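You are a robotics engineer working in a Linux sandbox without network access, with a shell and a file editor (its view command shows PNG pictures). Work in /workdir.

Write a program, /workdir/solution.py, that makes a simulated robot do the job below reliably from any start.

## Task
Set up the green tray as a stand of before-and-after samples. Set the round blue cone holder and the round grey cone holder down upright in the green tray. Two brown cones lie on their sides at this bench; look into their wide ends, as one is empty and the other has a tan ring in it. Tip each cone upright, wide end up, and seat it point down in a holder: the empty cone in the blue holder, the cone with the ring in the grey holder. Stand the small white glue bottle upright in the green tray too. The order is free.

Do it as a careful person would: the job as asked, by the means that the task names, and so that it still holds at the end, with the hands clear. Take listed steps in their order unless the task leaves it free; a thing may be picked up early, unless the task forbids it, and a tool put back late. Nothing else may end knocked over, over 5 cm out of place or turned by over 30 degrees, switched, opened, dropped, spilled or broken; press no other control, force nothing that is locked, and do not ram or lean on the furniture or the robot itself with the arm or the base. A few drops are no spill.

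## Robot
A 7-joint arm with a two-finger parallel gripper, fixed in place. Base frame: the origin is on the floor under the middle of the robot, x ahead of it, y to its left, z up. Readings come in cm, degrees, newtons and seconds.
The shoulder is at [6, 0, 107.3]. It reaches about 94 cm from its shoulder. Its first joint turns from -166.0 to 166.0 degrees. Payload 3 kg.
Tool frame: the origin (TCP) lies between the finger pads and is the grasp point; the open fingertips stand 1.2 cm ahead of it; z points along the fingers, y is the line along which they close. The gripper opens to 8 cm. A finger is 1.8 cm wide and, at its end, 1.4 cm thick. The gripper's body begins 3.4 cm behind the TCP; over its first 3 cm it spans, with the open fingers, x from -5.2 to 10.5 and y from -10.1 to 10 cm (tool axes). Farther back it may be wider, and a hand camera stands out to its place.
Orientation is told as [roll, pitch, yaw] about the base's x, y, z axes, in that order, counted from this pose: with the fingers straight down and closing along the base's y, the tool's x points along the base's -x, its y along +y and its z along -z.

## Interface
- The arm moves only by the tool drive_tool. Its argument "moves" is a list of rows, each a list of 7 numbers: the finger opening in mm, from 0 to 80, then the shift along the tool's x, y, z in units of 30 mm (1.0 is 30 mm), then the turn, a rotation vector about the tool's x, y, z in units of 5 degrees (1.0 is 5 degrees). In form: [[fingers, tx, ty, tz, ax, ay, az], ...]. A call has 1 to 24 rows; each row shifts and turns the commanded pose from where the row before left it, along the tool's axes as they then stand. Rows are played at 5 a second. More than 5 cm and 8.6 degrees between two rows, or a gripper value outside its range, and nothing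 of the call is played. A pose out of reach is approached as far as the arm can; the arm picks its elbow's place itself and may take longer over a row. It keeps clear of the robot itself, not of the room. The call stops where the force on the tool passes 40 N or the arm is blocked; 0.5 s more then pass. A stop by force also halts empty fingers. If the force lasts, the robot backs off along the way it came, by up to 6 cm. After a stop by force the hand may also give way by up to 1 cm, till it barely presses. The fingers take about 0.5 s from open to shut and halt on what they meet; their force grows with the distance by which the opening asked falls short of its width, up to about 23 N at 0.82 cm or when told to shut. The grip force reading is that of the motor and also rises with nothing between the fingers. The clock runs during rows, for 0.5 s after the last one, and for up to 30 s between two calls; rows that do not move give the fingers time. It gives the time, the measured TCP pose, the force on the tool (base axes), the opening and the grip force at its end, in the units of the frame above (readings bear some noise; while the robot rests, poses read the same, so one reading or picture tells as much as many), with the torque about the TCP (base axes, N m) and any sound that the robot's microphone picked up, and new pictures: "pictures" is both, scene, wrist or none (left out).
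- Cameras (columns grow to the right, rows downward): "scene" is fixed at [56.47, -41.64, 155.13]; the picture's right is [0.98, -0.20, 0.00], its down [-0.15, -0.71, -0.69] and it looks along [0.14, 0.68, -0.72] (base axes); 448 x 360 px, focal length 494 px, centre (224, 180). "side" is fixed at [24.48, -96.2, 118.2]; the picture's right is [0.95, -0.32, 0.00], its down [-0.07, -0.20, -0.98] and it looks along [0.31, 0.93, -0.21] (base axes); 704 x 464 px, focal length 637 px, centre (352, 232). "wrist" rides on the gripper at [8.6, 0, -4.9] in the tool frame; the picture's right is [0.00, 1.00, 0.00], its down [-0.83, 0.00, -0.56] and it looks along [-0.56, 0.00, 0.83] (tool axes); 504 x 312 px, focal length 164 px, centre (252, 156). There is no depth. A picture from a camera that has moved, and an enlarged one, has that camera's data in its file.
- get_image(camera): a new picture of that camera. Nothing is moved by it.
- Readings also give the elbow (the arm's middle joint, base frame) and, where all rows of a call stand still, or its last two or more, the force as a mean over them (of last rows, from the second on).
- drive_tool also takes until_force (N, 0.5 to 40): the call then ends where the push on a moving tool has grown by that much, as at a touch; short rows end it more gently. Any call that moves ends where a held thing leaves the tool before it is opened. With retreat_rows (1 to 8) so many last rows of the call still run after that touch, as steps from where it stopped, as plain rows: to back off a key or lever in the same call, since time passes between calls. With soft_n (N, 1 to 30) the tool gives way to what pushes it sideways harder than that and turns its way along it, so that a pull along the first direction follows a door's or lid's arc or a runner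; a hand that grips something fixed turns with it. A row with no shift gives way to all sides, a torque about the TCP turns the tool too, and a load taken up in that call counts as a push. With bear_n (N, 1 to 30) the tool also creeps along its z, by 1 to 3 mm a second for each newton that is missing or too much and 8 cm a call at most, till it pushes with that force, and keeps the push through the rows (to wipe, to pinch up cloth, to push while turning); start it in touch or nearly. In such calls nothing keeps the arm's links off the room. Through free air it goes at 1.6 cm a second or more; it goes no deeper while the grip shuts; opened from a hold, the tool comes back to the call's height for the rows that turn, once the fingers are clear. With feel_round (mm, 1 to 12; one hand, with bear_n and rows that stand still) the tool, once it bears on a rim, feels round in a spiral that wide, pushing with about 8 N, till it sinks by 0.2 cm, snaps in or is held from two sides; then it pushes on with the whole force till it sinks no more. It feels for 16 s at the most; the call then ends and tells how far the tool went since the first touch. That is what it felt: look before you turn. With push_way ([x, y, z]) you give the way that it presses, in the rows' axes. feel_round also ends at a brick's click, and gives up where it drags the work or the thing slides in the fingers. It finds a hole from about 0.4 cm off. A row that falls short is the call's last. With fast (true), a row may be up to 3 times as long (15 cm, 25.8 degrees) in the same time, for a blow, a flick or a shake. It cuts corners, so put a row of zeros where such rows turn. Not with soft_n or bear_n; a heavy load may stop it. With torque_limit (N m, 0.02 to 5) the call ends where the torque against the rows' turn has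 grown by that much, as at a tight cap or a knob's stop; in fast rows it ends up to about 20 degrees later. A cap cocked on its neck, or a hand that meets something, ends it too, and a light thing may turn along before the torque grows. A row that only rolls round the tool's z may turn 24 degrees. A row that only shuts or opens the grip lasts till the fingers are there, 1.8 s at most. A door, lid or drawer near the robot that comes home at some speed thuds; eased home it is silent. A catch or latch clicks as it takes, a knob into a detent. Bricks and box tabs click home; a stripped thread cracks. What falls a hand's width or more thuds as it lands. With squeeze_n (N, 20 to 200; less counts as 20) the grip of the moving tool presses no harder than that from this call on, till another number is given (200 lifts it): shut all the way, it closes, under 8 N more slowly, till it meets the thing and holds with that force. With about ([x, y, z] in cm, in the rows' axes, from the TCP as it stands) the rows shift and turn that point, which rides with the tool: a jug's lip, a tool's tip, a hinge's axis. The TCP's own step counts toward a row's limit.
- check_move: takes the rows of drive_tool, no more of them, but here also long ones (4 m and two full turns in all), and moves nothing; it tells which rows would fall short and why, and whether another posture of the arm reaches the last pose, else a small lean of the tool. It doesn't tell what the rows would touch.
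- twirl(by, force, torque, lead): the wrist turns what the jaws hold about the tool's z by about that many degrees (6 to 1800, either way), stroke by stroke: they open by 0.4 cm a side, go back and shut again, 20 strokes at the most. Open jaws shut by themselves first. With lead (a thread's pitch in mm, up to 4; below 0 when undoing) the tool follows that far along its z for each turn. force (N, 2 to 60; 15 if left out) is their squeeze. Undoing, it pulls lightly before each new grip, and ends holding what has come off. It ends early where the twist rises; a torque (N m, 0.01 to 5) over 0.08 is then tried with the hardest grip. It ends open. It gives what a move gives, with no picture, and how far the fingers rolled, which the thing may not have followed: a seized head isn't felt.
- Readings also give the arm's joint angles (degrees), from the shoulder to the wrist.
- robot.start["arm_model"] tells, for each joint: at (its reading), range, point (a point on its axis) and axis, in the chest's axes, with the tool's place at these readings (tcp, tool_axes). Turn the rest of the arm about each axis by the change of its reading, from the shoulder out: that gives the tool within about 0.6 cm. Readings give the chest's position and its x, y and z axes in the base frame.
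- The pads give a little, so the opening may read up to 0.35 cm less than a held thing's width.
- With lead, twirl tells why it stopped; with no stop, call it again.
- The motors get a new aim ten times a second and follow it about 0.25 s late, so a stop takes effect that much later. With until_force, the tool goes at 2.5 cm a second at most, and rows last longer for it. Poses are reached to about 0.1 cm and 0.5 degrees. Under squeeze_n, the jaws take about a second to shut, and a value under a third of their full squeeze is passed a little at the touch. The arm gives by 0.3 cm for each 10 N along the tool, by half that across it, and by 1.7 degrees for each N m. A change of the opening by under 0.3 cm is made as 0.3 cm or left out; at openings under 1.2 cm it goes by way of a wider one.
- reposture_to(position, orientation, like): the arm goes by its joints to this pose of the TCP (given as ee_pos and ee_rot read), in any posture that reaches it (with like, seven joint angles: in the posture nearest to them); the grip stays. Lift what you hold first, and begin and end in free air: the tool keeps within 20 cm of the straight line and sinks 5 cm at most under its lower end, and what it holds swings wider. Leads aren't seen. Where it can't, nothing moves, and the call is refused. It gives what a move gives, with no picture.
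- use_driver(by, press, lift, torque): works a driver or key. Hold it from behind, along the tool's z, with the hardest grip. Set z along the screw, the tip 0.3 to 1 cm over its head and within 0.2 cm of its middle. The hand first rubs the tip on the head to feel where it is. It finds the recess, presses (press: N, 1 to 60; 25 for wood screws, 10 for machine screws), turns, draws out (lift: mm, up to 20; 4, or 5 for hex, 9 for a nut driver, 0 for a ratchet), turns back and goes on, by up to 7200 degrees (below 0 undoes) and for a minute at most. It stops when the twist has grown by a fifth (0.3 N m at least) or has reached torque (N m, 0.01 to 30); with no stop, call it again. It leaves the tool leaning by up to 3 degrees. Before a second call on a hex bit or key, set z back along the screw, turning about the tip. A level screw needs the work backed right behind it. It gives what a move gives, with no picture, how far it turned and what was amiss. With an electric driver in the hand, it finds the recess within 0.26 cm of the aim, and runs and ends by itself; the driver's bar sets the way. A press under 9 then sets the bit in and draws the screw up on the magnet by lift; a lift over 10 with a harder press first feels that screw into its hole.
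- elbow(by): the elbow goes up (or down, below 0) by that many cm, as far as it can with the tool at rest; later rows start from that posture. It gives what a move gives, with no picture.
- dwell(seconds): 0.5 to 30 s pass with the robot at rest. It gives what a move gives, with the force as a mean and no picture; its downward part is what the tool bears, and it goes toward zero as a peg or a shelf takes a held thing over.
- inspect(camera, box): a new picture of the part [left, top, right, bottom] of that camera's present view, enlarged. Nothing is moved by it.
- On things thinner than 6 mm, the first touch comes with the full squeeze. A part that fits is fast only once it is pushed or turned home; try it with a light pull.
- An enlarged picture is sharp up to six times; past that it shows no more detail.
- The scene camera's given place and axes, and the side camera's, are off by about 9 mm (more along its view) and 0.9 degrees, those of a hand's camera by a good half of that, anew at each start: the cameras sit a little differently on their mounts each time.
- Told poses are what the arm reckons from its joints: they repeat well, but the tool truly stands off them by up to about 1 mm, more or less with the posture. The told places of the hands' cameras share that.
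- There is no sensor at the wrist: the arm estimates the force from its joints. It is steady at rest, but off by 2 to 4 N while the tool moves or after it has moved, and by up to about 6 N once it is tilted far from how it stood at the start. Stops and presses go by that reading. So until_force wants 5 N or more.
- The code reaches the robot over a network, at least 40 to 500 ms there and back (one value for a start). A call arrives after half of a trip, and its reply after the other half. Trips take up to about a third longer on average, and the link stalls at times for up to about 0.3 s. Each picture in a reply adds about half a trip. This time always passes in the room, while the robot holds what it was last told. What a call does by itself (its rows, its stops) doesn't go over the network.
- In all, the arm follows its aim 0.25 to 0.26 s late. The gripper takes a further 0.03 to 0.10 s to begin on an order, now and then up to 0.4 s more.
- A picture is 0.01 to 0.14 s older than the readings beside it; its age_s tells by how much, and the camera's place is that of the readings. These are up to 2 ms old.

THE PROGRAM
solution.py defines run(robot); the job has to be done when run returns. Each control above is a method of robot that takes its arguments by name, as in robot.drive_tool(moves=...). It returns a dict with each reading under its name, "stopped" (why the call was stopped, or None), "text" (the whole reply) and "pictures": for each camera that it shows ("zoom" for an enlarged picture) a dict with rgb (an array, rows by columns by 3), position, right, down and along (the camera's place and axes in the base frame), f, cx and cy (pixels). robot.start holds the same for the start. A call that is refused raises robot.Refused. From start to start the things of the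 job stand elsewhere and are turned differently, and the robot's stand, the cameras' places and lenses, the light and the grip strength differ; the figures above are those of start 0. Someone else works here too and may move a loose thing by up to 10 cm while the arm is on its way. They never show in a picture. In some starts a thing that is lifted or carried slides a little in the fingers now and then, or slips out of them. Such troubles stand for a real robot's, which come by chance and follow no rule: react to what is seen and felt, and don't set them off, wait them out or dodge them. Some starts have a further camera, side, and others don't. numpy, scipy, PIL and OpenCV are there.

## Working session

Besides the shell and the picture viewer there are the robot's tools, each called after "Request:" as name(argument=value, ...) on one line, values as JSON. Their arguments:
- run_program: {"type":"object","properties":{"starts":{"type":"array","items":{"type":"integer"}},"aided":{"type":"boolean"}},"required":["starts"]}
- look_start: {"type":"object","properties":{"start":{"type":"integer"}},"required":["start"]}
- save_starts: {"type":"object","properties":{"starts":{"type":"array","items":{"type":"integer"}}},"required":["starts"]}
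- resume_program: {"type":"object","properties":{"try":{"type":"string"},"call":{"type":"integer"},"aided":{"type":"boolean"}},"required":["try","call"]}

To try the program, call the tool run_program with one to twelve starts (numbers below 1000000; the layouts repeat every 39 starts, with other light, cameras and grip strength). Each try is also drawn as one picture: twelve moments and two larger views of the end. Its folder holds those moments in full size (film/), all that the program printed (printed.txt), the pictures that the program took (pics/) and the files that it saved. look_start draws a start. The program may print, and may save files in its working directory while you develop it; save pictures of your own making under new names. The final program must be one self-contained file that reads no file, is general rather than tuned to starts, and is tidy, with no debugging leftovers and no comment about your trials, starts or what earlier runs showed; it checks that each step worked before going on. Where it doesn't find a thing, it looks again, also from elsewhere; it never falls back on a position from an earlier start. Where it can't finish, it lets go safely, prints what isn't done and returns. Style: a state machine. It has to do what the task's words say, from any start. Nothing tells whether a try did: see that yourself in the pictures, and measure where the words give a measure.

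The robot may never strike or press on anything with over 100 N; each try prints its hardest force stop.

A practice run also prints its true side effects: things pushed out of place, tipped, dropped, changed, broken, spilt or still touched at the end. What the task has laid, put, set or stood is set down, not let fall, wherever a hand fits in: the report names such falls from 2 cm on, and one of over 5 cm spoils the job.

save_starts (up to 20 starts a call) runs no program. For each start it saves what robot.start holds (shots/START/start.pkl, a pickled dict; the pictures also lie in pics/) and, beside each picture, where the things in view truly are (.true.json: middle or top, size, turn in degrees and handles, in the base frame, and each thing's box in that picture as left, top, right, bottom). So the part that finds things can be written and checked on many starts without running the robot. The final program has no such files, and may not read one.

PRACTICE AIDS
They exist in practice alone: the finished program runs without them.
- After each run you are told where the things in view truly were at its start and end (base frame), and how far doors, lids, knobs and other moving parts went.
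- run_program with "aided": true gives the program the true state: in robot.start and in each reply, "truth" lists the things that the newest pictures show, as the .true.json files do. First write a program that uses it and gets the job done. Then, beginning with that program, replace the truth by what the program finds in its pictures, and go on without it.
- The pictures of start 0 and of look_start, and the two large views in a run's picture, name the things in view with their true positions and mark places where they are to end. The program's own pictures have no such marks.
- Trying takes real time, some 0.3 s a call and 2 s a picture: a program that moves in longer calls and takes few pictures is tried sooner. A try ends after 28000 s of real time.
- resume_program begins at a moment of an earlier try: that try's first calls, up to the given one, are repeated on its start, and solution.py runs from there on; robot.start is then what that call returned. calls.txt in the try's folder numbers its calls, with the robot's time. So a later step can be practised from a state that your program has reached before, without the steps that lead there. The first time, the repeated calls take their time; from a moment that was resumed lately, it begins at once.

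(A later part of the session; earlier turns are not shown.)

```bash
cd /workdir; cat src/a_geometry.py src/b_vision.py
```

```text
"""Set up the green tray as a stand of before-and-after samples.

The hand camera finds the tray, the holders, the cones and the glue bottle by fitting
their known shapes to its pictures. A planner then picks, for one thing at a time, a grip
and a place that the arm can reach without touching anything else. A state machine
carries each step out, checks it by touch and by sight, and plans anew from what it sees.

Lengths are in cm, angles in degrees, and poses are 4 x 4 matrices in the base frame.
"""
import itertools
from collections import Counter
from dataclasses import dataclass, replace
from enum import Enum
from functools import cache, cached_property, reduce

import cv2
import numpy as np
from scipy import ndimage
from scipy.optimize import least_squares
from scipy.spatial import ConvexHull, KDTree
from scipy.spatial.transform import Rotation

BENCH_Z = 75.0
TRAY_FLOOR = 0.4                        # thickness of the tray's floor
TRAY_INNER = np.array([11.3, 13.8])     # half sides of the tray's floor
TRAY_OUTER = np.array([13.0, 15.5])     # half sides of the tray's rim
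TRAY_HEIGHT = 5.0
HOLDER_HEIGHT = 5.2
CONE_LENGTH = 9.9
CONE_SLOPE = 19.0                       # between a cone's axis and its flats
CONE_SEAT = 0.45                        # height of a seated cone's point over the holder's foot
PAD_MIDDLE = 0.28                       # the pads' middle lies this far ahead of the TCP
FULL_OPENING = 8.0
HOVER = 11.0                            # the hand comes in and leaves this far along its fingers
HORIZON = 3.0                           # clearances beyond this count as ample
UP = np.array([0.0, 0.0, 1.0])


# ---------------------------------------------------------------- poses

def shift(x=0.0, y=0.0, z=0.0):
    """Translations; the arguments may be arrays."""
    xyz = np.stack(np.broadcast_arrays(x, y, z), -1)
    pose = np.tile(np.eye(4), xyz.shape[:-1] + (1, 1))
    pose[..., :3, 3] = xyz
    return pose


def twist(rotvec):
    """Rotations by vectors in degrees."""
    rotvec = np.asarray(rotvec, float)
    pose = shift(np.zeros(rotvec.shape[:-1]))
    matrix = Rotation.from_rotvec(rotvec.reshape(-1, 3), degrees=True).as_matrix()
    pose[..., :3, :3] = matrix.reshape(rotvec.shape[:-1] + (3, 3))
    return pose


def turn(axis, angle):
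    """Rotations about the axis 'x', 'y' or 'z'; the angle may be an array."""
    return twist(np.multiply.outer(angle, np.eye(3)["xyz".index(axis)]))


def inverse(pose):
    return np.linalg.inv(pose)


def apply(pose, points):
    """Points (P, 3) moved by one pose or by a stack of poses."""
    return points @ np.swapaxes(pose[..., :3, :3], -1, -2) + pose[..., None, :3, 3]


def unit(vectors):
    return vectors / np.maximum(np.linalg.norm(vectors, axis=-1, keepdims=True), 1e-9)


def dot(a, b):
    return np.sum(a * b, -1)


def heading(vector):
    return np.degrees(np.arctan2(vector[..., 1], vector[..., 0]))


def wrap(angle, middle=0.0):
    return (angle - middle + 180.0) % 360.0 - 180.0 + middle


def lean(pose):
    """Angle between a pose's z axis and the vertical."""
    return np.degrees(np.arccos(np.clip(pose[..., 2, 2], -1.0, 1.0)))


def difference(a, b):
    """Distance and angle between two poses."""
    angle = np.degrees(Rotation.from_matrix(a[:3, :3].T @ b[:3, :3]).magnitude())
    return np.linalg.norm(a[:3, 3] - b[:3, 3]), angle


def grid(*axes):
    """All combinations of the given values, as one array for each axis."""
    return [a.ravel() for a in np.meshgrid(*axes, indexing="ij")]


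FINGERS_DOWN = turn("y", 180.0)


# ---------------------------------------------------------------- shapes

def oval(half_x, z, half_y=None, corners=24):
    angle = np.linspace(0.0, 2 * np.pi, corners, endpoint=False)
    return np.column_stack([half_x * np.cos(angle), (half_y or half_x) * np.sin(angle),
                            np.full(corners, z)])


def box(xs, ys, zs):
    return np.column_stack(grid(xs, ys, zs)).astype(float)


def rounded_rectangle(half, radius, z):
    points = oval(radius, z) @ turn("z", 7.5)[:3, :3]
    points[:, :2] += np.sign(points[:, :2]) * (half - radius)
    return points


def surface_points(triangles, spacing):
    """Points spread over triangles, about one for each cell of the given spacing."""
    points = []
    for a, b, c in triangles:
        count = int(2 * max(np.linalg.norm(b - a), np.linalg.norm(c - a)) / spacing) + 2
        u, v = grid(*[np.linspace(0.0, 1.0, count)] * 2)
        points.append((a + np.outer(u, b - a) + np.outer(v, c - a))[u + v < 1.001])
    points = np.vstack([np.vstack(triangles)] + points)
    return points[np.unique((points / spacing).round(), axis=0, return_index=True)[1]]


class Shape:
    """A union of convex parts, each given by its corners.

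    The parts give the outline in a picture. Creases are level loops that show as edges from
    above. Solids, where given, stand in for the parts when clearances are worked out.
    """
    CELL = 0.25

    def __init__(self, parts, creases=(), solids=None):
        self.parts, self.creases = parts, creases
        self.solids = solids or parts
        self.corners = np.vstack(parts)
        self.middle = (self.corners.min(0) + self.corners.max(0)) / 2
        self.radius = np.linalg.norm(self.corners - self.middle, axis=1).max()
        self.origin = self.corners.min(0) - HORIZON

    @cached_property
    def points(self):
        return surface_points([t for s in self.solids for t in s[ConvexHull(s).simplices]], 0.8)

    @cached_property
    def planes(self):
        return [np.unique(ConvexHull(s).equations.round(4), axis=0).astype(np.float32) for s in self.solids]

    @cached_property
    def field(self):
        """The distance from the shape on a grid round it, erring low near edges."""
        x, y, z = np.ix_(*[np.arange(low, high + HORIZON + self.CELL, self.CELL, dtype=np.float32)
                           for low, high in zip(self.origin, self.corners.max(0))])
        field = np.float32(HORIZON)
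        for planes in self.planes:
            heights = (a * x + b * y + (c * z + d) for a, b, c, d in planes)
            field = np.minimum(field, reduce(np.maximum, heights))
        return field

    def gaps(self, poses, points):
        """The least distance from the shape, at each pose, to any of the points."""
        to_cells = (shift(*(0.5 - self.origin / self.CELL))
                    @ np.diag([1 / self.CELL] * 3 + [1.0]) @ inverse(poses)).astype(np.float32)
        points = np.column_stack([points, np.ones(len(points))]).astype(np.float32).T
        last = np.array(self.field.shape, np.float32)[:, None] - 1
        gaps = np.full(len(poses), HORIZON)
        for first in range(0, len(poses) if points.size else 0, 64):
            cells = np.clip(to_cells[first:first + 64, :3] @ points, 0, last).astype(np.int32)
            gaps[first:first + 64] = self.field[cells[:, 0], cells[:, 1], cells[:, 2]].min(1)
        return gaps

    def hides(self, pose, eye, points, margin=0.2):
        """Whether the shape stands between an eye and each point."""
        local = apply(inverse(pose), np.vstack([eye, points]))
        hidden = np.zeros(len(points), bool)
        for planes in self.planes:
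            slope = (local[1:] - local[0]) @ planes[:, :3].T + 1e-9
            crossing = (margin - planes[:, :3] @ local[0] - planes[:, 3]) / slope
            enters = np.where(slope < 0, crossing, 0.0).max(1, initial=0.0)
            hidden |= enters < np.where(slope > 0, crossing, 1.0).min(1, initial=1.0)
        return hidden

    def lowest(self, poses):
        return apply(poses, self.corners)[..., 2].min(-1)


def solid(*corner_sets):
    return np.vstack(corner_sets)


def tray_walls():
    walls = []
    for (along, across), side in itertools.product([(0, 1), (1, 0)], (-1, 1)):
        low = box([side * TRAY_INNER[across]], [-TRAY_INNER[along], TRAY_INNER[along]], [TRAY_FLOOR])
        high = box(side * (TRAY_OUTER[across] - np.array([0.0, 0.9])),
                   [-TRAY_OUTER[along], TRAY_OUTER[along]], [TRAY_HEIGHT])
        walls.append(solid(low, high)[:, [across, along, 2]])
    return walls


TRAY = Shape([solid(rounded_rectangle(TRAY_INNER + 0.4, 1.6, 0.0),
                    rounded_rectangle(TRAY_OUTER, 2.0, TRAY_HEIGHT - 0.3),
                    rounded_rectangle(TRAY_OUTER, 2.0, TRAY_HEIGHT))], solids=tray_walls())
HOLDER = Shape([solid(oval(4.0, 0.0), oval(4.0, 0.65), oval(2.85, 1.1)),
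                solid(oval(2.85, 1.1), oval(2.77, HOLDER_HEIGHT))],
               creases=[oval(2.15, HOLDER_HEIGHT, corners=6), oval(2.75, HOLDER_HEIGHT)])
CONE = Shape([solid(oval(0.17, 0.0, corners=6), oval(4.05, CONE_LENGTH, corners=6))])
BOTTLE = Shape([solid(oval(1.55, 0.0, 1.0), oval(1.7, 0.2, 1.15), oval(1.7, 4.4, 1.15),
                      oval(1.45, 5.4, 1.0), oval(0.65, 6.25, 0.6)),
                solid(oval(0.77, 6.3), oval(0.77, 7.2), oval(0.38, 7.5)),
                solid(oval(0.38, 7.5, corners=12), oval(0.12, 10.8, corners=12))])


def fingertip(opening, side):
    ys = side * (opening / 2 + np.array([0.0, 1.4]))
    return solid(box([-0.9, 0.9], ys, [-0.65, 0.9]), box([-0.6, 0.6], ys, [1.2]))


def finger_shank(opening, side):
    return solid(box([-0.9, 0.9], side * (opening / 2 + np.array([0.6, 1.5])), [-0.65]),
                 box([-1.05, 1.05], side * (opening / 2 + np.array([0.9, 2.65])), [-2.3, -3.4]))


def fingers(opening):
    return [part(opening, side) for part in (fingertip, finger_shank) for side in (-1, 1)]


HAND_BODY = Shape([
    solid(box([-1.9, 1.9], [-9.7, 9.7], [-3.4]), box([-2.3, 2.3], [-10.3, 10.3], [-4.6]),
          box([-3.1, 3.1], [-10.1, 10.1], [-10.8])),                                      # palm
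    box([-5.3, -2.0], [-1.7, 1.7], [-4.2, -8.2]),                                         # counterweight
    box([7.4, 11.2], [-1.4, 1.4], [-4.6, -8.2]),                                          # camera
    solid(box([2.5], [-0.6, 0.6], [-8.6, -9.9]), box([8.5], [-0.6, 0.6], [-6.4, -7.7])),  # its rod
    solid(oval(4.6, -10.5, corners=12), oval(4.6, -15.5, corners=12),
          box([-2.8, 2.8], [-9.3], [-10.5, -15.5])),                                      # last link
    solid(oval(4.6, -15.5, corners=12), oval(4.6, -29.0, corners=12))])                   # last joint
HAND = Shape(HAND_BODY.parts + fingers(FULL_OPENING))
HAND_ON_ITS_WAY_IN = Shape([solid(part, part - HOVER * UP) for part in HAND.parts])


# ---------------------------------------------------------------- pictures

# A colour has one or more shades: log brightness, log red over green and log blue over green,
# and then the spreads of these.
GREEN = ((3.8, -0.5, -0.41, 0.9, 0.19, 0.17),)
BLUE = ((3.9, -0.2, 0.27, 0.6, 0.17, 0.14),         # on the bench
        (3.5, -0.46, 0.32, 0.55, 0.17, 0.15))       # and in the tray's shade
GREY = ((4.05, 0.0, -0.11, 0.5, 0.12, 0.12), (3.55, -0.14, -0.11, 0.45, 0.14, 0.13))
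WHITE = ((4.9, 0.08, -0.13, 0.55, 0.14, 0.13), (4.55, -0.06, -0.09, 0.45, 0.13, 0.12))
WOOD = ((4.0, 0.45, -0.6, 0.7, 0.17, 0.19),)
BLACK = ((2.7, -0.03, -0.05, 0.65, 0.2, 0.22),)
BROWN = ((3.5, 0.34, -0.2, 0.6, 0.19, 0.2),         # a cone's outside,
         (2.5, 0.45, -0.24, 0.6, 0.27, 0.22),       # its inside
         (3.9, 0.25, -0.36, 0.45, 0.12, 0.1))       # and the ring
BORDER_COLOURS = {TRAY: GREEN, CONE: BROWN}     # these tell a thing's outline from its inner edges
TINT_GAIN = 2.5                                 # edges in tint are far less noisy than in brightness


@cache
def hand_in_view(opening):
    return Shape(HAND_BODY.parts[:1] + fingers(opening))


class View:
    """A picture and its camera. A hand camera's picture also knows where the hand is."""

    def __init__(self, picture, mount=None, opening=FULL_OPENING):
        self.rgb = picture["rgb"]
        self.size = np.array(self.rgb.shape[1::-1])
        self.f = picture["f"]
        self.centre = np.array([picture["cx"], picture["cy"]]) - 0.5
        self.told = shift(*picture["position"])
        axes = np.column_stack([picture[name] for name in ("right", "down", "along")])
        self.told[:3, :3] = Rotation.from_matrix(axes).as_matrix()
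        self.camera = self.told
        self.tool = None if mount is None else self.told @ inverse(mount)
        self.blockers = [] if mount is None else [(hand_in_view(round(opening, 1)), self.tool)]
        smooth = cv2.GaussianBlur(np.sqrt(self.rgb.astype(np.float32) + 8.0), (0, 0), 0.8)
        grey = smooth.mean(-1, keepdims=True)
        self.contrast = grey + TINT_GAIN * (smooth - grey)
        self.grain = 0.03 + np.median(np.linalg.norm(np.diff(self.contrast, axis=1), axis=-1))
        red, green, blue = np.moveaxis(np.log(np.maximum(smooth ** 2 - 6.0, 1.0)), -1, 0)
        self.colours = np.dstack([(red + green + blue) / 3, red - green, blue - green])
        self.colour_map, self.edge_map = cache(self.colour_map), cache(self.edge_map)

    def project(self, points):
        """Pixels of points; those behind the camera land far outside the picture."""
        local = (points - self.camera[:3, 3]) @ self.camera[:3, :3]
        return self.centre + self.f * local[..., :2] / np.maximum(local[..., 2:], 0.5)

    def scale(self, points):
        """Pixels for each cm at points."""
        return self.f / np.maximum((points - self.camera[:3, 3]) @ self.camera[:3, 2], 0.5)

    def frames(self, pixels):
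        return np.all((pixels > 2) & (pixels < self.size - 3), -1)

    def cells(self, pixels):
        """Rows and columns of the nearest pixels."""
        column, row = np.moveaxis(np.clip(pixels + 0.5, 0, self.size - 1).astype(int), -1, 0)
        return row, column

    def shows(self, points, blockers=()):
        """Whether points are in the picture and not behind the hand or the blockers."""
        shown = self.frames(self.project(points))
        for shape, pose in [*self.blockers, *blockers]:
            shown[shown] = ~shape.hides(pose, self.camera[:3, 3], points[shown])
        return shown

    def colour_map(self, colour):
        """How near each pixel comes to a colour, from 0 to 1."""
        offs = [(self.colours - shade[:3]) / shade[3:] for shade in np.float32(colour)]
        return np.exp(-np.min([dot(off, off) for off in offs], 0) ** 2 / 16)

    def likeness(self, colour, points):
        return self.colour_map(colour)[self.cells(self.project(points))]

    def edge_map(self, slack):
        """How clear an edge lies within some pixels, for each of eight directions across it."""
        gx = cv2.Sobel(self.contrast, -1, 1, 0, scale=0.125)
        gy = cv2.Sobel(self.contrast, -1, 0, 1, scale=0.125)
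        strength = np.sqrt(dot(gx, gx) + dot(gy, gy)) + 1e-6
        clarity = strength ** 2 / (strength ** 2 + (2.5 * self.grain) ** 2)
        maps = []
        for angle in np.arange(8) * np.pi / 8:
            across = np.linalg.norm(gx * np.cos(angle) + gy * np.sin(angle), axis=-1) / strength
            maps.append(cv2.dilate((clarity * across ** 8).astype(np.float32), np.ones((2 * slack + 1,) * 2)))
        return np.array(maps)


def mean_likeness(views, colour, points, blockers=None):
    """The likeness over the views that show each point, and the number of those views."""
    shown = np.array([view.frames(view.project(points)) if blockers is None else view.shows(points, blockers)
                      for view in views])
    likeness = np.array([view.likeness(colour, points) for view in views])
    return (likeness * shown).sum(0) / np.maximum(shown.sum(0), 1), shown.sum(0)


# ---------------------------------------------------------------- fitting shapes to pictures

QUARTER_TURN = np.array([[0.0, -1.0], [1.0, 0.0]])


def loop_samples(corners, pixels, spacing):
    """Evenly spaced points along a closed loop, with their outward normals in the picture."""
    sides = np.roll(pixels, -1, 0) - pixels
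    ends = np.concatenate([[0.0], np.cumsum(np.linalg.norm(sides, axis=1))])
    count = int(np.clip(ends[-1] / spacing, 6, 240))
    where = np.interp((np.arange(count) + 0.5) * ends[-1] / count, ends, np.arange(len(ends)))
    side = np.minimum(where.astype(int), len(sides) - 1)
    points = corners[side] + (where - side)[:, None] * (np.roll(corners, -1, 0) - corners)[side]
    return points, unit(sides[side] @ QUARTER_TURN)


def outline(view, shape, pose, spacing=4.0):
    """Points of a shape (in its own frame) that show as edges, and their normals in the picture."""
    hulls = []
    for part in shape.parts:
        pixels = view.project(apply(pose, part)).astype(np.float32)
        order = cv2.convexHull(pixels, returnPoints=False).ravel()
        hulls.append((part[order], pixels[order]))
    found = []
    for corners, pixels in hulls:
        points, normals = loop_samples(corners, pixels, spacing)
        outer = np.ones(len(points), bool)
        beside = view.project(apply(pose, points)) + normals
        for _, other in hulls:
            if other is not pixels:
                outward = (np.roll(other, -1, 0) - other) @ QUARTER_TURN
                outer &= np.any(beside @ outward.T > dot(other, outward), axis=1)
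        found.append((points[outer], normals[outer]))
    for loop in shape.creases:
        if unit(view.camera[:3, 3] - apply(pose, loop).mean(0)) @ pose[:3, 2] > 0.25:
            found.append(loop_samples(loop, view.project(apply(pose, loop)), spacing))
    return tuple(np.vstack(column) for column in zip(*found))


class Edges:
    """The outline of a shape in a picture, and the sharpest edge within a span across it."""

    def __init__(self, view, shape, pose, span, blockers=()):
        points, normals = outline(view, shape, pose)
        shown = view.shows(apply(pose, points), blockers)
        self.view, self.points, self.normals, self.share = view, points[shown], normals[shown], shown.mean()
        self.pixels = view.project(apply(pose, self.points))
        self.clear = np.zeros(len(self.points), bool)
        if shown.any():
            self.scale = view.scale(apply(pose, self.points).mean(0))
            self.snap(int(np.clip(span * self.scale, 3, 24)), BORDER_COLOURS.get(shape))

    def snap(self, half, colour):
        steps = np.arange(-half - 2, half + 3)
        across = self.pixels[:, None] + steps[:, None] * self.normals[:, None]
        tangents = (self.normals @ QUARTER_TURN)[:, None]
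        profile = sum(cv2.remap(self.view.contrast, (across + k * tangents).astype(np.float32), None,
                                cv2.INTER_LINEAR) for k in (-1.5, 0.0, 1.5)) / 3
        slope = np.linalg.norm(profile[:, 2:] - profile[:, :-2], axis=-1) / 2
        left, middle, right = slope[:, :-2], slope[:, 1:-1], slope[:, 2:]
        peak = (middle >= left) & (middle >= right) & self.view.frames(across[:, 2:-2])
        merit = peak * np.sqrt(middle) * np.exp(-0.8 * (steps[2:-2] / half) ** 2)
        if colour:
            likeness = self.view.colour_map(colour)[self.view.cells(across)]
            merit *= 0.2 + np.maximum(likeness[:, :-4] - likeness[:, 4:], 0.0)
        best = np.arange(len(merit)), merit.argmax(1)
        left, middle, right = left[best], middle[best], right[best]
        fraction = np.clip(0.5 * (right - left) / np.maximum(2 * middle - left - right, 1e-6), -0.5, 0.5)
        self.pixels = self.pixels + (steps[2:-2][best[1]] + fraction)[:, None] * self.normals
        self.clear = peak[best] & (middle > 1.5 * self.view.grain)

    def misses(self, pose):
        """How many pixels the outline at a pose lies off the clear edges."""
        return dot(self.view.project(apply(pose, self.points)) - self.pixels, self.normals)[self.clear]

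    def hits(self, pose):
        return np.sum(np.abs(self.misses(pose)) < max(1.0, 0.1 * self.scale)) if self.clear.any() else 0


def small_motion(values):
    """The pose for a shift (3 values) and a rotation vector (3 values)."""
    return shift(*values[:3]) @ twist(values[3:])


# How freely a fitted thing may shift and turn, along and about the axes of its pivot.
ON_BENCH = np.array([3.0, 3.0, 0.0, 0.0, 0.0, 30.0])
IN_FINGERS = {CONE: np.array([1.0, 0.1, 1.0, 2.0, 15.0, 2.0]),
              HOLDER: np.array([1.0, 0.1, 1.0, 0.0, 0.0, 0.0]),
              BOTTLE: np.array([1.0, 0.1, 1.0, 0.0, 2.0, 0.0])}
IN_PLACE = np.array([0.15, 0.15, 0.0, 0.0, 0.0, 2.0])
IN_SEAT = np.array([0.3, 0.3, 0.1, 1.0, 1.0, 15.0])
ASKEW = np.array([1.5, 1.5, 1.0, 12.0, 12.0, 20.0])
CAMERA_PLAY = np.array([0.5, 0.5, 1.0, 0.6, 0.6, 0.6])


def best_values(misses, values, tolerance):
    """Values near zero that make the misses small. Misses well over the tolerance count little."""
    def residuals(values):
        off = misses(values) / tolerance
        return np.concatenate([tolerance * np.sign(off) * np.sqrt(np.log1p(off ** 2)), 2.0 * values])

    return least_squares(residuals, values, max_nfev=8).x


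@dataclass
class Fit:
    pose: np.ndarray
    support: float          # share of the shown outline that lies on an edge
    share: float            # how much of the outline the best picture shows


def refine(shape, pose, views, blockers=(), freedom=ON_BENCH, pivot=None, spans=(0.8, 0.5, 0.25)):
    """Move a shape, as far as its freedom about the pivot allows, till it fits the pictures."""
    if pivot is None:
        pivot = shift(*apply(pose, shape.middle[None])[0])
    start, axes = inverse(pivot) @ pose, np.diag(freedom)[freedom > 0]
    amounts = np.zeros(len(axes))

    def moved(values):
        return pivot @ small_motion(values @ axes) @ start

    def misses(values):
        there = moved(values)
        return np.concatenate([e.misses(there) for e in edges])

    for span in spans:
        edges = [Edges(view, shape, moved(amounts), span, blockers) for view in views]
        amounts = best_values(misses, amounts, max(0.7, 3 * span))
    pose = moved(amounts)
    support = sum(e.hits(pose) for e in edges) / max(sum(len(e.points) for e in edges), 1)
    return Fit(pose, support, max(e.share for e in edges))


def calibrate(views, things, error, spans):
    """Fit the hand camera's offset on its mount and the things' places to several pictures at once."""
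    values = np.concatenate([error / CAMERA_PLAY, np.zeros(3 * len(things))])

    def placed(values):
        offset = small_motion(values[:6] * CAMERA_PLAY)
        for view in views:
            view.camera = view.told @ offset
        return [(shape, shift(x, y) @ shift(*pose[:3, 3]) @ turn("z", 10 * spin) @ shift(*-pose[:3, 3]) @ pose)
                for (shape, pose), (x, y, spin) in zip(things, values[6:].reshape(-1, 3))]

    def misses(values):
        now = placed(values)
        return np.concatenate([e.misses(now[k][1]) for k, e in edges])

    for span in spans:
        now = placed(values)
        edges = [(k, Edges(view, *thing, span, now[:k] + now[k + 1:]))
                 for k, thing in enumerate(now) for view in views]
        values = best_values(misses, values, max(0.6, 2 * span))
    return values[:6] * CAMERA_PLAY, [pose for _, pose in placed(values)]
```

```bash
cd /workdir; cat src/d_reach.py src/e_plan.py
```

```text
# ---------------------------------------------------------------- reach and clearance

SHOULDER = np.array([6.0, 0.0, 107.3])
UPPER_ARM, FOREARM, FOREARM_KINK = 32.66, 39.28, np.radians(12.1)
WRIST_BEHIND, WRIST_ASIDE = 20.7, 8.8           # the wrist's place from the TCP and the tool's axis
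ROLLS = np.linspace(-203.0, 113.0, 56)          # readings of the last joint that are tried
ARM_BALLS = np.array([[0, -0.5], [0, 4], [0, 8], [9, 7], [18, 4], [27, 0]])  # up the forearm, leftward
ARM_RADIUS = 5.3


def polar(points):
    """Distance and bearing from the shoulder, seen from above."""
    away = points - SHOULDER
    return np.hypot(away[..., 0], away[..., 1]), heading(away)


def from_polar(radius, bearing, z):
    return shift(SHOULDER[0] + radius * np.cos(np.radians(bearing)),
                 SHOULDER[1] + radius * np.sin(np.radians(bearing)), z)


def excess(value, start, width):
    """A cost that is nil up to start and has grown to one a width later."""
    return (np.maximum(value - start, 0.0) / width) ** 2


class Postures:
    """The easiest arm posture for each tool pose. Its strain is infinite out of reach."""

    def __init__(self, tools):
        x, y, z, tcp = (tools[:, None, :3, k].astype(np.float32) for k in range(4))
        roll = np.radians(ROLLS, dtype=np.float32)[:, None]
        outward = np.sin(roll) * y - np.cos(roll) * x
        hinge = np.cross(outward, z)
        wrist = tcp - WRIST_BEHIND * z - WRIST_ASIDE * outward - SHOULDER.astype(np.float32)
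        span = np.sqrt(dot(wrist, wrist))
        along = wrist / span[..., None]
        left = unit(np.cross(UP.astype(np.float32), along))
        up = np.cross(along, left)
        cosine = (span ** 2 + FOREARM ** 2 - UPPER_ARM ** 2) / (2 * span * FOREARM)
        bend = np.arccos(np.clip(cosine, -1, 1)) + FOREARM_KINK

        # The elbow swings out of the upright plane till the forearm is square to the wrist's hinge.
        a, b = dot(up, hinge), dot(left, hinge)
        ratio = dot(along, hinge) / np.tan(bend) / np.maximum(np.hypot(a, b), 1e-6)
        middle = np.arctan2(b, a)
        swing = middle - np.sign(middle) * np.arccos(np.clip(ratio, -1, 1))
        cos, sin = np.cos(swing)[..., None], np.sin(swing)[..., None]
        up, left = cos * up + sin * left, cos * left - sin * up
        forearm = np.cos(bend)[..., None] * along - np.sin(bend)[..., None] * up
        spin = np.degrees(np.arccos(np.clip(dot(left, hinge), -1, 1)))
        flex = np.degrees(np.arctan2(dot(np.cross(forearm, z), hinge), dot(forearm, z)))
        swing = np.abs(np.degrees(swing))

        strain = ((swing / 20) ** 2 + (spin / 80) ** 2 + excess(-flex, 12, 12) + excess(span, 70.0, 1.5)
                  + excess(np.abs(ROLLS + 45), 0, 300) + excess(np.abs(ROLLS + 45), 140, 18))
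        strain[(span > UPPER_ARM + FOREARM - 0.1) | (np.abs(ratio) > 1) | (swing > 70)
               | (spin > 155) | (flex < -32)] = np.inf
        row, best = np.arange(len(tools))[:, None], strain.argmin(1)[:, None]
        self.strain, self.roll = strain.min(1), ROLLS[best[:, 0]]

        # The arm picks its own posture, so the balls cover those near the easiest as well.
        near = np.clip(best + np.array([-12, -6, 0, 6, 12]), 0, len(ROLLS) - 1)
        near = np.where(np.isfinite(strain[row, near]), near, best)
        wrist, forearm, hinge = (vectors[row, near][:, :, None] for vectors in (wrist, forearm, hinge))
        balls = SHOULDER + wrist - ARM_BALLS[:, :1] * forearm + ARM_BALLS[:, 1:] * hinge
        self.balls = balls.reshape(len(tools), near.shape[1] * len(ARM_BALLS), 3)


def flips(rolls):
    """How often the easiest posture jumps along a series of poses."""
    return np.sum(np.abs(np.diff(rolls, axis=0)) > 50.0, axis=0)


def arm_gaps(balls, points):
    """The least distance from the wrist and the forearm to the points."""
    distances = KDTree(points).query(balls, distance_upper_bound=ARM_RADIUS + HORIZON)[0]
    return np.minimum(distances.min(-1) - ARM_RADIUS, HORIZON)


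def crowding(gaps, least=0.5, ample=2.5):
    """The cost of passing close to something."""
    return np.where(gaps < least, np.inf, 4.0 * excess(-gaps, -ample, ample - least))


class Stances:
    """Tool poses that the hand comes in to along its fingers, and what they cost."""

    def __init__(self, tools, floor, fixed, cost=0.0):
        self.tools, flat = tools, tools.reshape(-1, 4, 4)
        cost = (cost + crowding(HAND.lowest(tools) - floor, 0.25, 1.0)).ravel()
        index = np.flatnonzero(np.isfinite(cost))
        postures = Postures(flat[index])
        reached = postures.strain < 6.0
        cost[index] += np.where(reached, postures.strain + excess(postures.strain, 2.0, 1.2), np.inf)
        self.index, self.balls = index[reached], postures.balls[reached]
        self.roll = np.zeros(tools.shape[:-2])
        self.roll.flat[index] = postures.roll

        # The hand has to come in and to rise from there without the wrist flipping over.
        backed = Postures(flat[self.index] @ shift(z=-HOVER))
        raised = Postures(shift(z=7.0) @ flat[self.index])
        rolls = np.array([backed.roll, postures.roll[reached], raised.roll])
        cost[self.index] += 0.3 * (backed.strain + np.minimum(raised.strain, 8.0)) + 3.0 * flips(rolls)
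        self.cost = cost.reshape(tools.shape[:-2]) + self.crowding(fixed)
        usable = np.isfinite(self.cost.ravel()[self.index])
        self.index, self.balls = self.index[usable], self.balls[usable]

    def crowding(self, points):
        """What each pose costs more if there are such points to keep clear of."""
        cost = np.zeros(self.tools.shape[:-2], np.float32)
        if len(self.index) and len(points):
            gaps = HAND_ON_ITS_WAY_IN.gaps(self.tools.reshape(-1, 4, 4)[self.index], points)
            cost.flat[self.index] = crowding(np.minimum(gaps, arm_gaps(self.balls, points)))
        return cost


# ---------------------------------------------------------------- routes

def swing_and_twist(pose):
    """A pose's lean (a rotation vector in its own axes) and then its turn about the vertical."""
    swing = unit(np.cross(pose[2, :3], UP)) * lean(pose)
    return swing, heading((pose @ twist(-swing))[:3, 0])


def straight(a, b, step=3.0):
    """Tool poses on the short way from a to b, without a."""
    distance, angle = difference(a, b)
    if distance + angle < 1e-6:
        return np.empty((0, 4, 4))
    share = np.linspace(0.0, 1.0, int(max(distance / step, angle / 6.0)) + 2)[1:, None]
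    rotvec = Rotation.from_matrix(a[:3, :3].T @ b[:3, :3]).as_rotvec(degrees=True)
    return shift(*(share * (b - a)[:3, 3]).T) @ a @ twist(share * rotvec)


def sweep(a, b, frame, roll_change):
    """Tool poses from a to b round the shoulder, such that a frame in the hand leans evenly."""
    ends = []
    for pose in (a @ frame, b @ frame):
        swing, spin = swing_and_twist(pose)
        ends.append(np.array([*polar(pose[:3, 3]), pose[2, 3], spin, *swing]))
    change = ends[1] - ends[0]
    change[3] = wrap(change[3], change[1] - roll_change)
    count = max(np.linalg.norm([change[0], np.radians(change[1]) * ends[0][0], change[2]]) / 2.5,
                np.linalg.norm(change[3:]) / 6.0)
    values = ends[0] + np.linspace(0.0, 1.0, int(count) + 2)[1:, None] * change
    return from_polar(*values.T[:3]) @ turn("z", values[:, 3]) @ twist(values[:, 4:]) @ inverse(frame)


def passing_cost(gaps, least=0.5):
    """The cost of the gaps of each part along a route. A part may only be in a tight spot while it
    leaves the start or enters the goal, and not tighter than it is there."""
    def leaving(gaps):
        return np.logical_and.accumulate((gaps < least) & (gaps > gaps[:, :1] - 0.3), axis=1)

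    excused = leaving(gaps) | leaving(gaps[:, ::-1])[:, ::-1]
    return crowding(np.where(excused, least, gaps).min(0), least).sum()


def routes(start, roll, goal, points, load=None, held=FINGERS_DOWN):
    """Ways from one tool pose to another, the best first: up, round the shoulder and down.

    A load is a shape at the pose `held` in the hand; it is carried as low as is safe, and
    never by a way on which the wrist would have to flip over.
    """
    def raised(tool, height, reach):
        place = (tool @ held)[:3, 3]
        radius, bearing = polar(place)
        there = from_polar(min(radius, reach), bearing, max(place[2], BENCH_Z + height))
        return shift(z=there[2, 3] - place[2]) @ tool, shift(*(there[:3, 3] - place)) @ tool

    roll_change = Postures(goal[None]).roll[0] - roll
    found = {}
    heights = (1.0, 3.5, 7.0, 9.5, 13.5, 18.0) if load else (12.0, 17.0, 22.0, 28.0)
    for height, reach in itertools.product(heights, (100.0, 74.0, 64.0)):
        (up, drawn_in), (above, near) = raised(start, height, reach), raised(goal, height, reach)
        way = np.vstack([start[None], straight(start, up), straight(up, drawn_in),
                         sweep(drawn_in, near, held, roll_change), straight(near, above), straight(above, goal)])
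        key, postures = way.round(2).tobytes(), Postures(way)
        jumps = flips(postures.roll[np.isfinite(postures.strain)])
        if key in found or np.isinf(postures.strain[2:]).any() or (load and jumps):
            continue
        gaps = [HAND.gaps(way, points), HAND.lowest(way) - BENCH_Z + 1.0, arm_gaps(postures.balls, points)]
        if load:
            gaps += [load.gaps(way @ held, points) + 0.3, 5.0 * (load.lowest(way @ held) - BENCH_Z) + 1.0]
        cost = passing_cost(np.array(gaps)) + np.minimum(postures.strain, 8.0).mean()
        if np.isfinite(cost):
            found[key] = (cost + 2.0 * jumps + 0.02 * len(way) + 0.1 * height, way[1:])
    return [way for _, way in sorted(found.values(), key=lambda entry: entry[0])]


def viewpoints(target, direction, mount, points, distance=14.0):
    """Tool poses whose camera looks at a target from about a direction, the best first."""
    bearing, tilt, spin = grid(np.arange(0.0, 360.0, 30.0), [0.0, 15.0, 30.0], np.arange(0.0, 360.0, 30.0))
    tools = (shift(*target) @ turn("z", bearing) @ turn("y", -tilt) @ FINGERS_DOWN @ turn("z", spin)
             @ shift(2.0, 0.0, -distance))[(tilt > 0) | (bearing == 0)]
    off = np.degrees(np.arccos(np.clip(unit((tools @ mount)[:, :3, 3] - target) @ unit(direction), -1, 1)))
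    cost = Stances(tools, BENCH_Z + 4.0, points, (off / 20) ** 2 + (180.0 - lean(tools)) / 40).cost
    return tools[np.argsort(cost)[:np.isfinite(cost).sum()]]


# ---------------------------------------------------------------- grips

@dataclass
class Grips:
    """Tool poses in a thing's frame, by kind and by copy. The copies of one kind differ by a
    turn about the thing's axis that makes no difference to where it is set down."""
    poses: np.ndarray
    turns: np.ndarray       # of the copies
    cost: np.ndarray
    firm: np.ndarray        # good enough for more than a short, low shift


def clear_grips(shape, poses, cost, firm, copy_turns):
    poses = turn("z", copy_turns) @ poses[:, None]
    way_in = [HAND_BODY.gaps(poses.reshape(-1, 4, 4) @ shift(z=-back), shape.points) for back in (0, 2, 4)]
    cost = cost[:, None] + 0.3 * crowding(np.min(way_in, 0), 0.25, 1.0).reshape(poses.shape[:2])
    usable = np.isfinite(cost).any(1)
    return Grips(poses[usable], copy_turns, cost[usable], firm[usable])


def side_grips(shape, flats, stances, turns, copy_turns):
    """Grips square across a thing's axis, best on its flats. A stance is the tool's tilt from that
    axis, the TCP's height, and how far the TCP stays short of the axis."""
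    stance, bearing, flip = grid(np.arange(len(stances)), turns, [0.0, 180.0])
    tilt, height, short = np.array(stances)[stance].T
    poses = (turn("z", bearing) @ shift(-short, 0.0, height) @ turn("y", -tilt)
             @ FINGERS_DOWN @ turn("z", flip))
    shallow = np.maximum(short - PAD_MIDDLE, 0.0)
    cost = 0.01 * tilt + 5.0 * shallow + excess(height, 5.0, 2.0)
    grips = clear_grips(shape, poses, cost, shallow < 0.1, copy_turns)
    askew = np.radians(heading(grips.poses[..., :3, 1]) - 90.0)
    grips.cost += 0.8 * np.sin(askew * flats / 2) ** 2
    return grips


def rim_grips():
    """Grips on two opposite flats of a cone, with the pads astride the rim of its mouth."""
    tilt, flip = grid([24.0, 32.0, 40.0, 48.0, 55.0, 62.0, 71.0], [0.0, 180.0])
    poses = (shift(-1.05, 0.0, CONE_LENGTH - 0.1) @ turn("y", -tilt) @ FINGERS_DOWN
             @ turn("z", flip) @ shift(z=-PAD_MIDDLE))
    return clear_grips(CONE, poses, ((tilt - 40.0) / 25.0) ** 2, tilt > 0, np.arange(6) * 60.0)


GRIP_WIDTHS = {HOLDER: (4.0, 6.6), CONE: (5.6, 7.6), BOTTLE: (0.8, 3.9)}     # openings that mean a hold


@cache
def grips_for(shape):
    if shape is CONE:
        return rim_grips()
    if shape is HOLDER:
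        stances = [(0, 3.7, 0.0), (12, 3.7, 0.05), (24, 3.9, 0.1), (34, 4.1, 0.2), (44, 4.3, 0.3),
                   (55, 4.0, 0.3), (75, 3.5, 0.3), (95, 3.3, 0.3)]
        stances += itertools.product((34, 42, 50), (4.9,), (0.5, 0.8, 1.05))
        return side_grips(HOLDER, 6, stances, np.arange(4) * 15.0, np.arange(6) * 60.0)
    stances = [*itertools.product((32, 40, 48, 56), (3.6, 4.3), (0.2,)), (68, 4.2, 0.2), (90, 3.0, 0.35),
               *itertools.product((36, 44, 52), (4.6,), (0.5, 0.8)),
               *itertools.product((26, 38, 50), (7.5,), (0.2, 0.6))]        # the last ones take the cap
    return side_grips(BOTTLE, 2, stances, [0.0], np.arange(24) * 15.0)


# ---------------------------------------------------------------- the job

SHAPES = {"green tray": TRAY, "grey holder": HOLDER, "blue holder": HOLDER, "glue bottle": BOTTLE,
          "ring cone": CONE, "empty cone": CONE, "first cone": CONE, "second cone": CONE}
COLOURS = {"green tray": GREEN, "grey holder": GREY, "blue holder": BLUE, "glue bottle": WHITE,
           **{name: BROWN for name, shape in SHAPES.items() if shape is CONE}}
SEATS = {"ring cone": "grey holder", "empty cone": "blue holder"}
JOBS = ("grey holder", "ring cone", "blue holder", "empty cone", "glue bottle")
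SPOTS = box([-5.6, 0.0, 5.6], [-8.2, 0.0, 8.2], [TRAY_FLOOR])
LIFT = 1.0
REGRIP_COST, UNDONE_COST = 4.0, 100.0


class Scene:
    """Where the things of the job are, and the points of the furniture round them."""

    def __init__(self):
        self.poses = {}
        self.furniture = np.empty((0, 3))
        self.bench = np.empty((0, 2))       # points known to lie on the bench
        self.failures = []                  # tool poses that did not work out

    def doubt(self, tools):
        """What tool poses cost more for being like those that failed."""
        cost = np.zeros(tools.shape[:-2])
        for failed in self.failures:
            local = inverse(failed) @ tools
            cost += 4.0 * ((np.linalg.norm(local[..., :3, 3], axis=-1) < 2.0)
                           & (np.trace(local, axis1=-2, axis2=-1) > 3.85))
        return cost

    def things(self, *without):
        return [(SHAPES[name], pose) for name, pose in self.poses.items() if name not in without]

    def middle(self, name):
        return apply(self.poses[name], SHAPES[name].middle[None])[0]

    def points(self, *without):
        return np.vstack([self.furniture] + [apply(pose, shape.points) for shape, pose in self.things(*without)])

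    def in_tray(self, points):
        local = apply(inverse(self.poses["green tray"]), points)
        return np.all(np.abs(local[..., :2]) < TRAY_INNER + 0.5, -1)

    def floor(self, points):
        return BENCH_Z + TRAY_FLOOR * self.in_tray(points)

    def spots(self):
        """Places for upright things in the tray, each turned to face the shoulder."""
        points = apply(self.poses["green tray"], SPOTS)
        return shift(*points.T) @ turn("z", polar(points)[1])

    def free_places(self, name):
        """Some poses on free bench for a thing to rest as it does now, and their costs."""
        shape, pose, middle = SHAPES[name], self.poses[name], self.middle(name)
        edges = ConvexHull(self.bench).equations
        spots = middle + box(*[np.arange(-30.0, 30.1, 3.0)] * 2, [0.0])
        inside = -(spots[:, :2] @ edges[:, :2].T + edges[:, 2]).max(1)
        spots = spots[(inside > 0.5 * shape.radius) & ~self.in_tray(spots)]
        turns = [0.0] if lean(pose) < 10 else np.arange(-150.0, 181.0, 30.0)
        spot, angle = grid(np.arange(len(spots)), turns)
        places = (shift(*spots[spot].T) @ turn("z", angle) @ shift(*-middle)
                  @ shift(z=BENCH_Z - shape.lowest(pose)) @ pose)
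        cost = (crowding(shape.gaps(places, self.points(name)), 1.5, 3.0) + excess(polar(spots[spot])[0], 76.0, 5.0)
                + 0.08 * np.linalg.norm(spots[spot] - middle, axis=1))
        order = np.argsort(cost)[:min(14 * len(turns), np.isfinite(cost).sum())]
        return places[order], cost[order]

    def at_rest(self, name, pose):
        """Where a thing comes to rest on the bench or the tray's floor if it is let go at a pose."""
        shape = SHAPES[name]
        if shape is not CONE and lean(pose) < 20:
            pose = pose @ twist(-swing_and_twist(pose)[0])
        return shift(z=self.floor(pose[None, :3, 3])[0] - shape.lowest(pose)) @ pose

    def is_covered(self, name):
        """Whether this is a holder with its cone in it."""
        return any(holder == name and self.is_done(cone) for cone, holder in SEATS.items())

    def is_done(self, name):
        pose = self.poses.get(name)
        if pose is None:
            return False
        if name not in SEATS:
            foot = pose[None, :3, 3]
            return bool(self.in_tray(foot)[0] and lean(pose) < 4 and foot[0, 2] < self.floor(foot)[0] + 0.5)
        if not self.is_done(SEATS[name]):
            return False
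        point = (inverse(self.poses[SEATS[name]]) @ pose)[:3, 3]
        return bool(np.hypot(*point[:2]) < 1.0 and point[2] < CONE_SEAT + 0.8 and lean(pose) < 7)


@dataclass
class Move:
    """Take a thing with a grip (the tool in its frame) and set it down at a goal."""
    name: str
    origin: np.ndarray
    grip: np.ndarray
    goal: np.ndarray
    final: bool             # the goal is in the tray, not a place to grip the thing anew

    @property
    def over_goal(self):
        """The tool's pose before it lowers the thing; an upright cone has to clear its holder."""
        seating = self.name in SEATS and lean(self.goal) < 30
        return shift(z=HOLDER_HEIGHT + 1.0 if seating else 1.5) @ self.goal @ self.grip


class Options:
    """The ways to pick one thing up and to set it down at any of some targets."""

    def __init__(self, scene, name, targets, fixed, final=True):
        self.scene, self.name, self.targets, self.grips = scene, name, targets, grips_for(SHAPES[name])
        self.final, pose = final, scene.poses[name]
        tools = pose @ self.grips.poses
        self.picks = Stances(tools, scene.floor(pose[None, :3, 3]), fixed, self.grips.cost + scene.doubt(tools))
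        tools = targets[:, None, None] @ self.grips.poses
        cost = np.where(self.grips.firm | (not final), 0.0, np.inf)[:, None] + scene.doubt(tools)
        self.places = Stances(tools, scene.floor(targets[:, :3, 3])[:, None, None], fixed, cost)

    def crowding(self, other, pose):
        """What the picks and the places cost more with another thing at that pose."""
        points = apply(pose, SHAPES[other].points)
        places = self.places.crowding(points)
        if other != SEATS.get(self.name):
            places += crowding(SHAPES[self.name].gaps(self.targets, points), 0.8, 3.0)[:, None, None]
        return self.picks.crowding(points), places

    def best_move(self, picks, places):
        """The cheapest pair of a pick and a place that has a route between them."""
        rolling = np.abs(self.picks.roll[:, :, None] - self.places.roll[:, :, None])
        cost = picks[:, :, None] + places[:, :, None] + 0.008 * rolling
        points = self.scene.points(self.name)
        for _ in range(6):
            target, kind, pick, place = np.unravel_index(cost.argmin(), cost.shape)
            if np.isinf(cost[target, kind, pick, place]):
                break
            grip = self.grips.poses[kind, pick]
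            goal = self.places.tools[target, kind, place] @ inverse(grip)
            move = Move(self.name, self.scene.poses[self.name], grip, goal, self.final)
            if routes(shift(z=LIFT) @ self.picks.tools[kind, pick], self.picks.roll[kind, pick],
                      move.over_goal, points, SHAPES[self.name], inverse(grip)):
                return move
            cost += 1.0 * ((np.abs(self.picks.roll - self.picks.roll[kind, pick]) < 45)[:, :, None]
                           & (np.abs(self.places.roll - self.places.roll[target, kind, place]) < 45)[:, :, None])
            cost[target, kind, pick, place] = np.inf
        return None


class Planner:
    """Finds the order, the spots in the tray and the grips that leave the most room throughout."""

    def __init__(self, scene, given_up=()):
        self.scene = scene
        self.names = [name for name in JOBS if name in scene.poses]
        self.open = [name for name in self.names if not scene.is_done(name)
                     and all(n in scene.poses and n not in given_up for n in (name, SEATS.get(name, name)))]
        fixed = scene.points(*self.open)

        # A thing's place 0 is where it is; a cone's place n + 1 is the seat in its holder's place n.
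        self.places, self.options = {}, {}
        for name in self.names:
            targets = np.empty((0, 4, 4))
            if name in self.open:
                targets = self.places[SEATS[name]] @ shift(z=CONE_SEAT) if name in SEATS else scene.spots()
                self.options[name] = Options(scene, name, targets, fixed)
            self.places[name] = np.vstack([scene.poses[name][None], targets])
        self.struck = set()     # things with their targets, or with None for a shift, that have no route
        self.crowding, self.least_cost = cache(self.crowding), cache(self.least_cost)

    def crowding(self, name, other, place):
        return self.options[name].crowding(other, self.places[other][place])

    def costs(self, name, state):
        """The costs of picks and places, with each thing at the place that the state gives."""
        picks, places = self.options[name].picks.cost, self.options[name].places.cost
        for other, place in zip(self.names, state):
            if other != name:
                more = self.crowding(name, other, place)
                picks, places = picks + more[0], places + more[1]
        return picks, places

    def steps(self, state):
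        """Each possible next step: the cost to the job's end, the thing, its target, and if it goes direct."""
        at = dict(zip(self.names, state))
        waiting = [name for name in self.open if at[name] == 0]
        for name in waiting:
            if SEATS.get(name) in waiting:
                continue
            picks, places = self.costs(name, state)
            direct = (picks.min(1) + places.min(2)).min(1)
            regripped = picks.min() + REGRIP_COST + places.min((1, 2))
            for target in [at[SEATS[name]]] if name in SEATS else range(len(direct)):
                if np.isfinite(regripped[target]):
                    rest = self.least_cost(tuple({**at, name: target + 1}.values()))
                    if (name, target) not in self.struck:
                        yield direct[target] + rest, name, target, True
                    if (name, None) not in self.struck:
                        yield regripped[target] + rest, name, target, False

    def least_cost(self, state):
        waiting = sum(name in self.open and place == 0 for name, place in zip(self.names, state))
        return min([UNDONE_COST * waiting] + [step[0] for step in self.steps(state)])

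    def next_move(self):
        """The first move of the cheapest plan. A step with no route is struck out, and the plan is made anew."""
        state = (0,) * len(self.names)
        for _ in range(20):
            cost, name, target, direct = min(self.steps(state), default=(np.inf, None, None, None))
            if np.isinf(cost):
                break
            picks, places = self.costs(name, state)
            if direct:
                only = np.where(np.arange(len(places)) == target, 0.0, np.inf)[:, None, None]
                move = self.options[name].best_move(picks, places + only)
            else:
                move = self.shift_move(name, places[target].min(1))
            if move:
                return move
            self.struck.add((name, target if direct else None))
            self.least_cost.cache_clear()
        return None

    def shift_move(self, name, onward):
        """Set a thing down on free bench, where it can be gripped well for the way on."""
        targets, cost = self.scene.free_places(name)
        if not len(targets):
            return None
        options = Options(self.scene, name, targets, self.scene.points(name), final=False)
        places = options.places.cost
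        cost = cost + ((places + options.grips.cost).min(2) + onward).min(1)
        return options.best_move(options.picks.cost, places + cost[:, None, None])


def set_downs(scene, move):
    """Ways to set down a thing that is in the hand: as planned if that still fits, else at
    another good place, else back where it was."""
    name, shape = move.name, SHAPES[move.name]
    places = move.goal[None]
    if move.final and name in SEATS:
        places = scene.poses[SEATS[name]][None] @ shift(z=CONE_SEAT) if scene.is_done(SEATS[name]) else places[:0]
    elif move.final:
        places = scene.spots()
    turns = grips_for(shape).turns if move.final else [0.0]
    moves = [replace(move, goal=goal) for place in places for goal in place @ turn("z", turns)]
    cost = [np.dot(difference(other.goal, move.goal), [0.4, 0.03]) for other in moves]
    moves, cost = moves + [replace(move, goal=move.origin, final=False)], np.array(cost + [20.0])
    goals = np.array([other.goal for other in moves])
    tools = goals @ move.grip
    cost += crowding(shape.gaps(goals, scene.points(name, SEATS.get(name))), 0.4, 2.0) + scene.doubt(tools)
    cost = Stances(tools, scene.floor(goals[:, :3, 3]), scene.points(name), cost).cost
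    return [moves[k] for k in np.argsort(cost) if np.isfinite(cost[k])]
```

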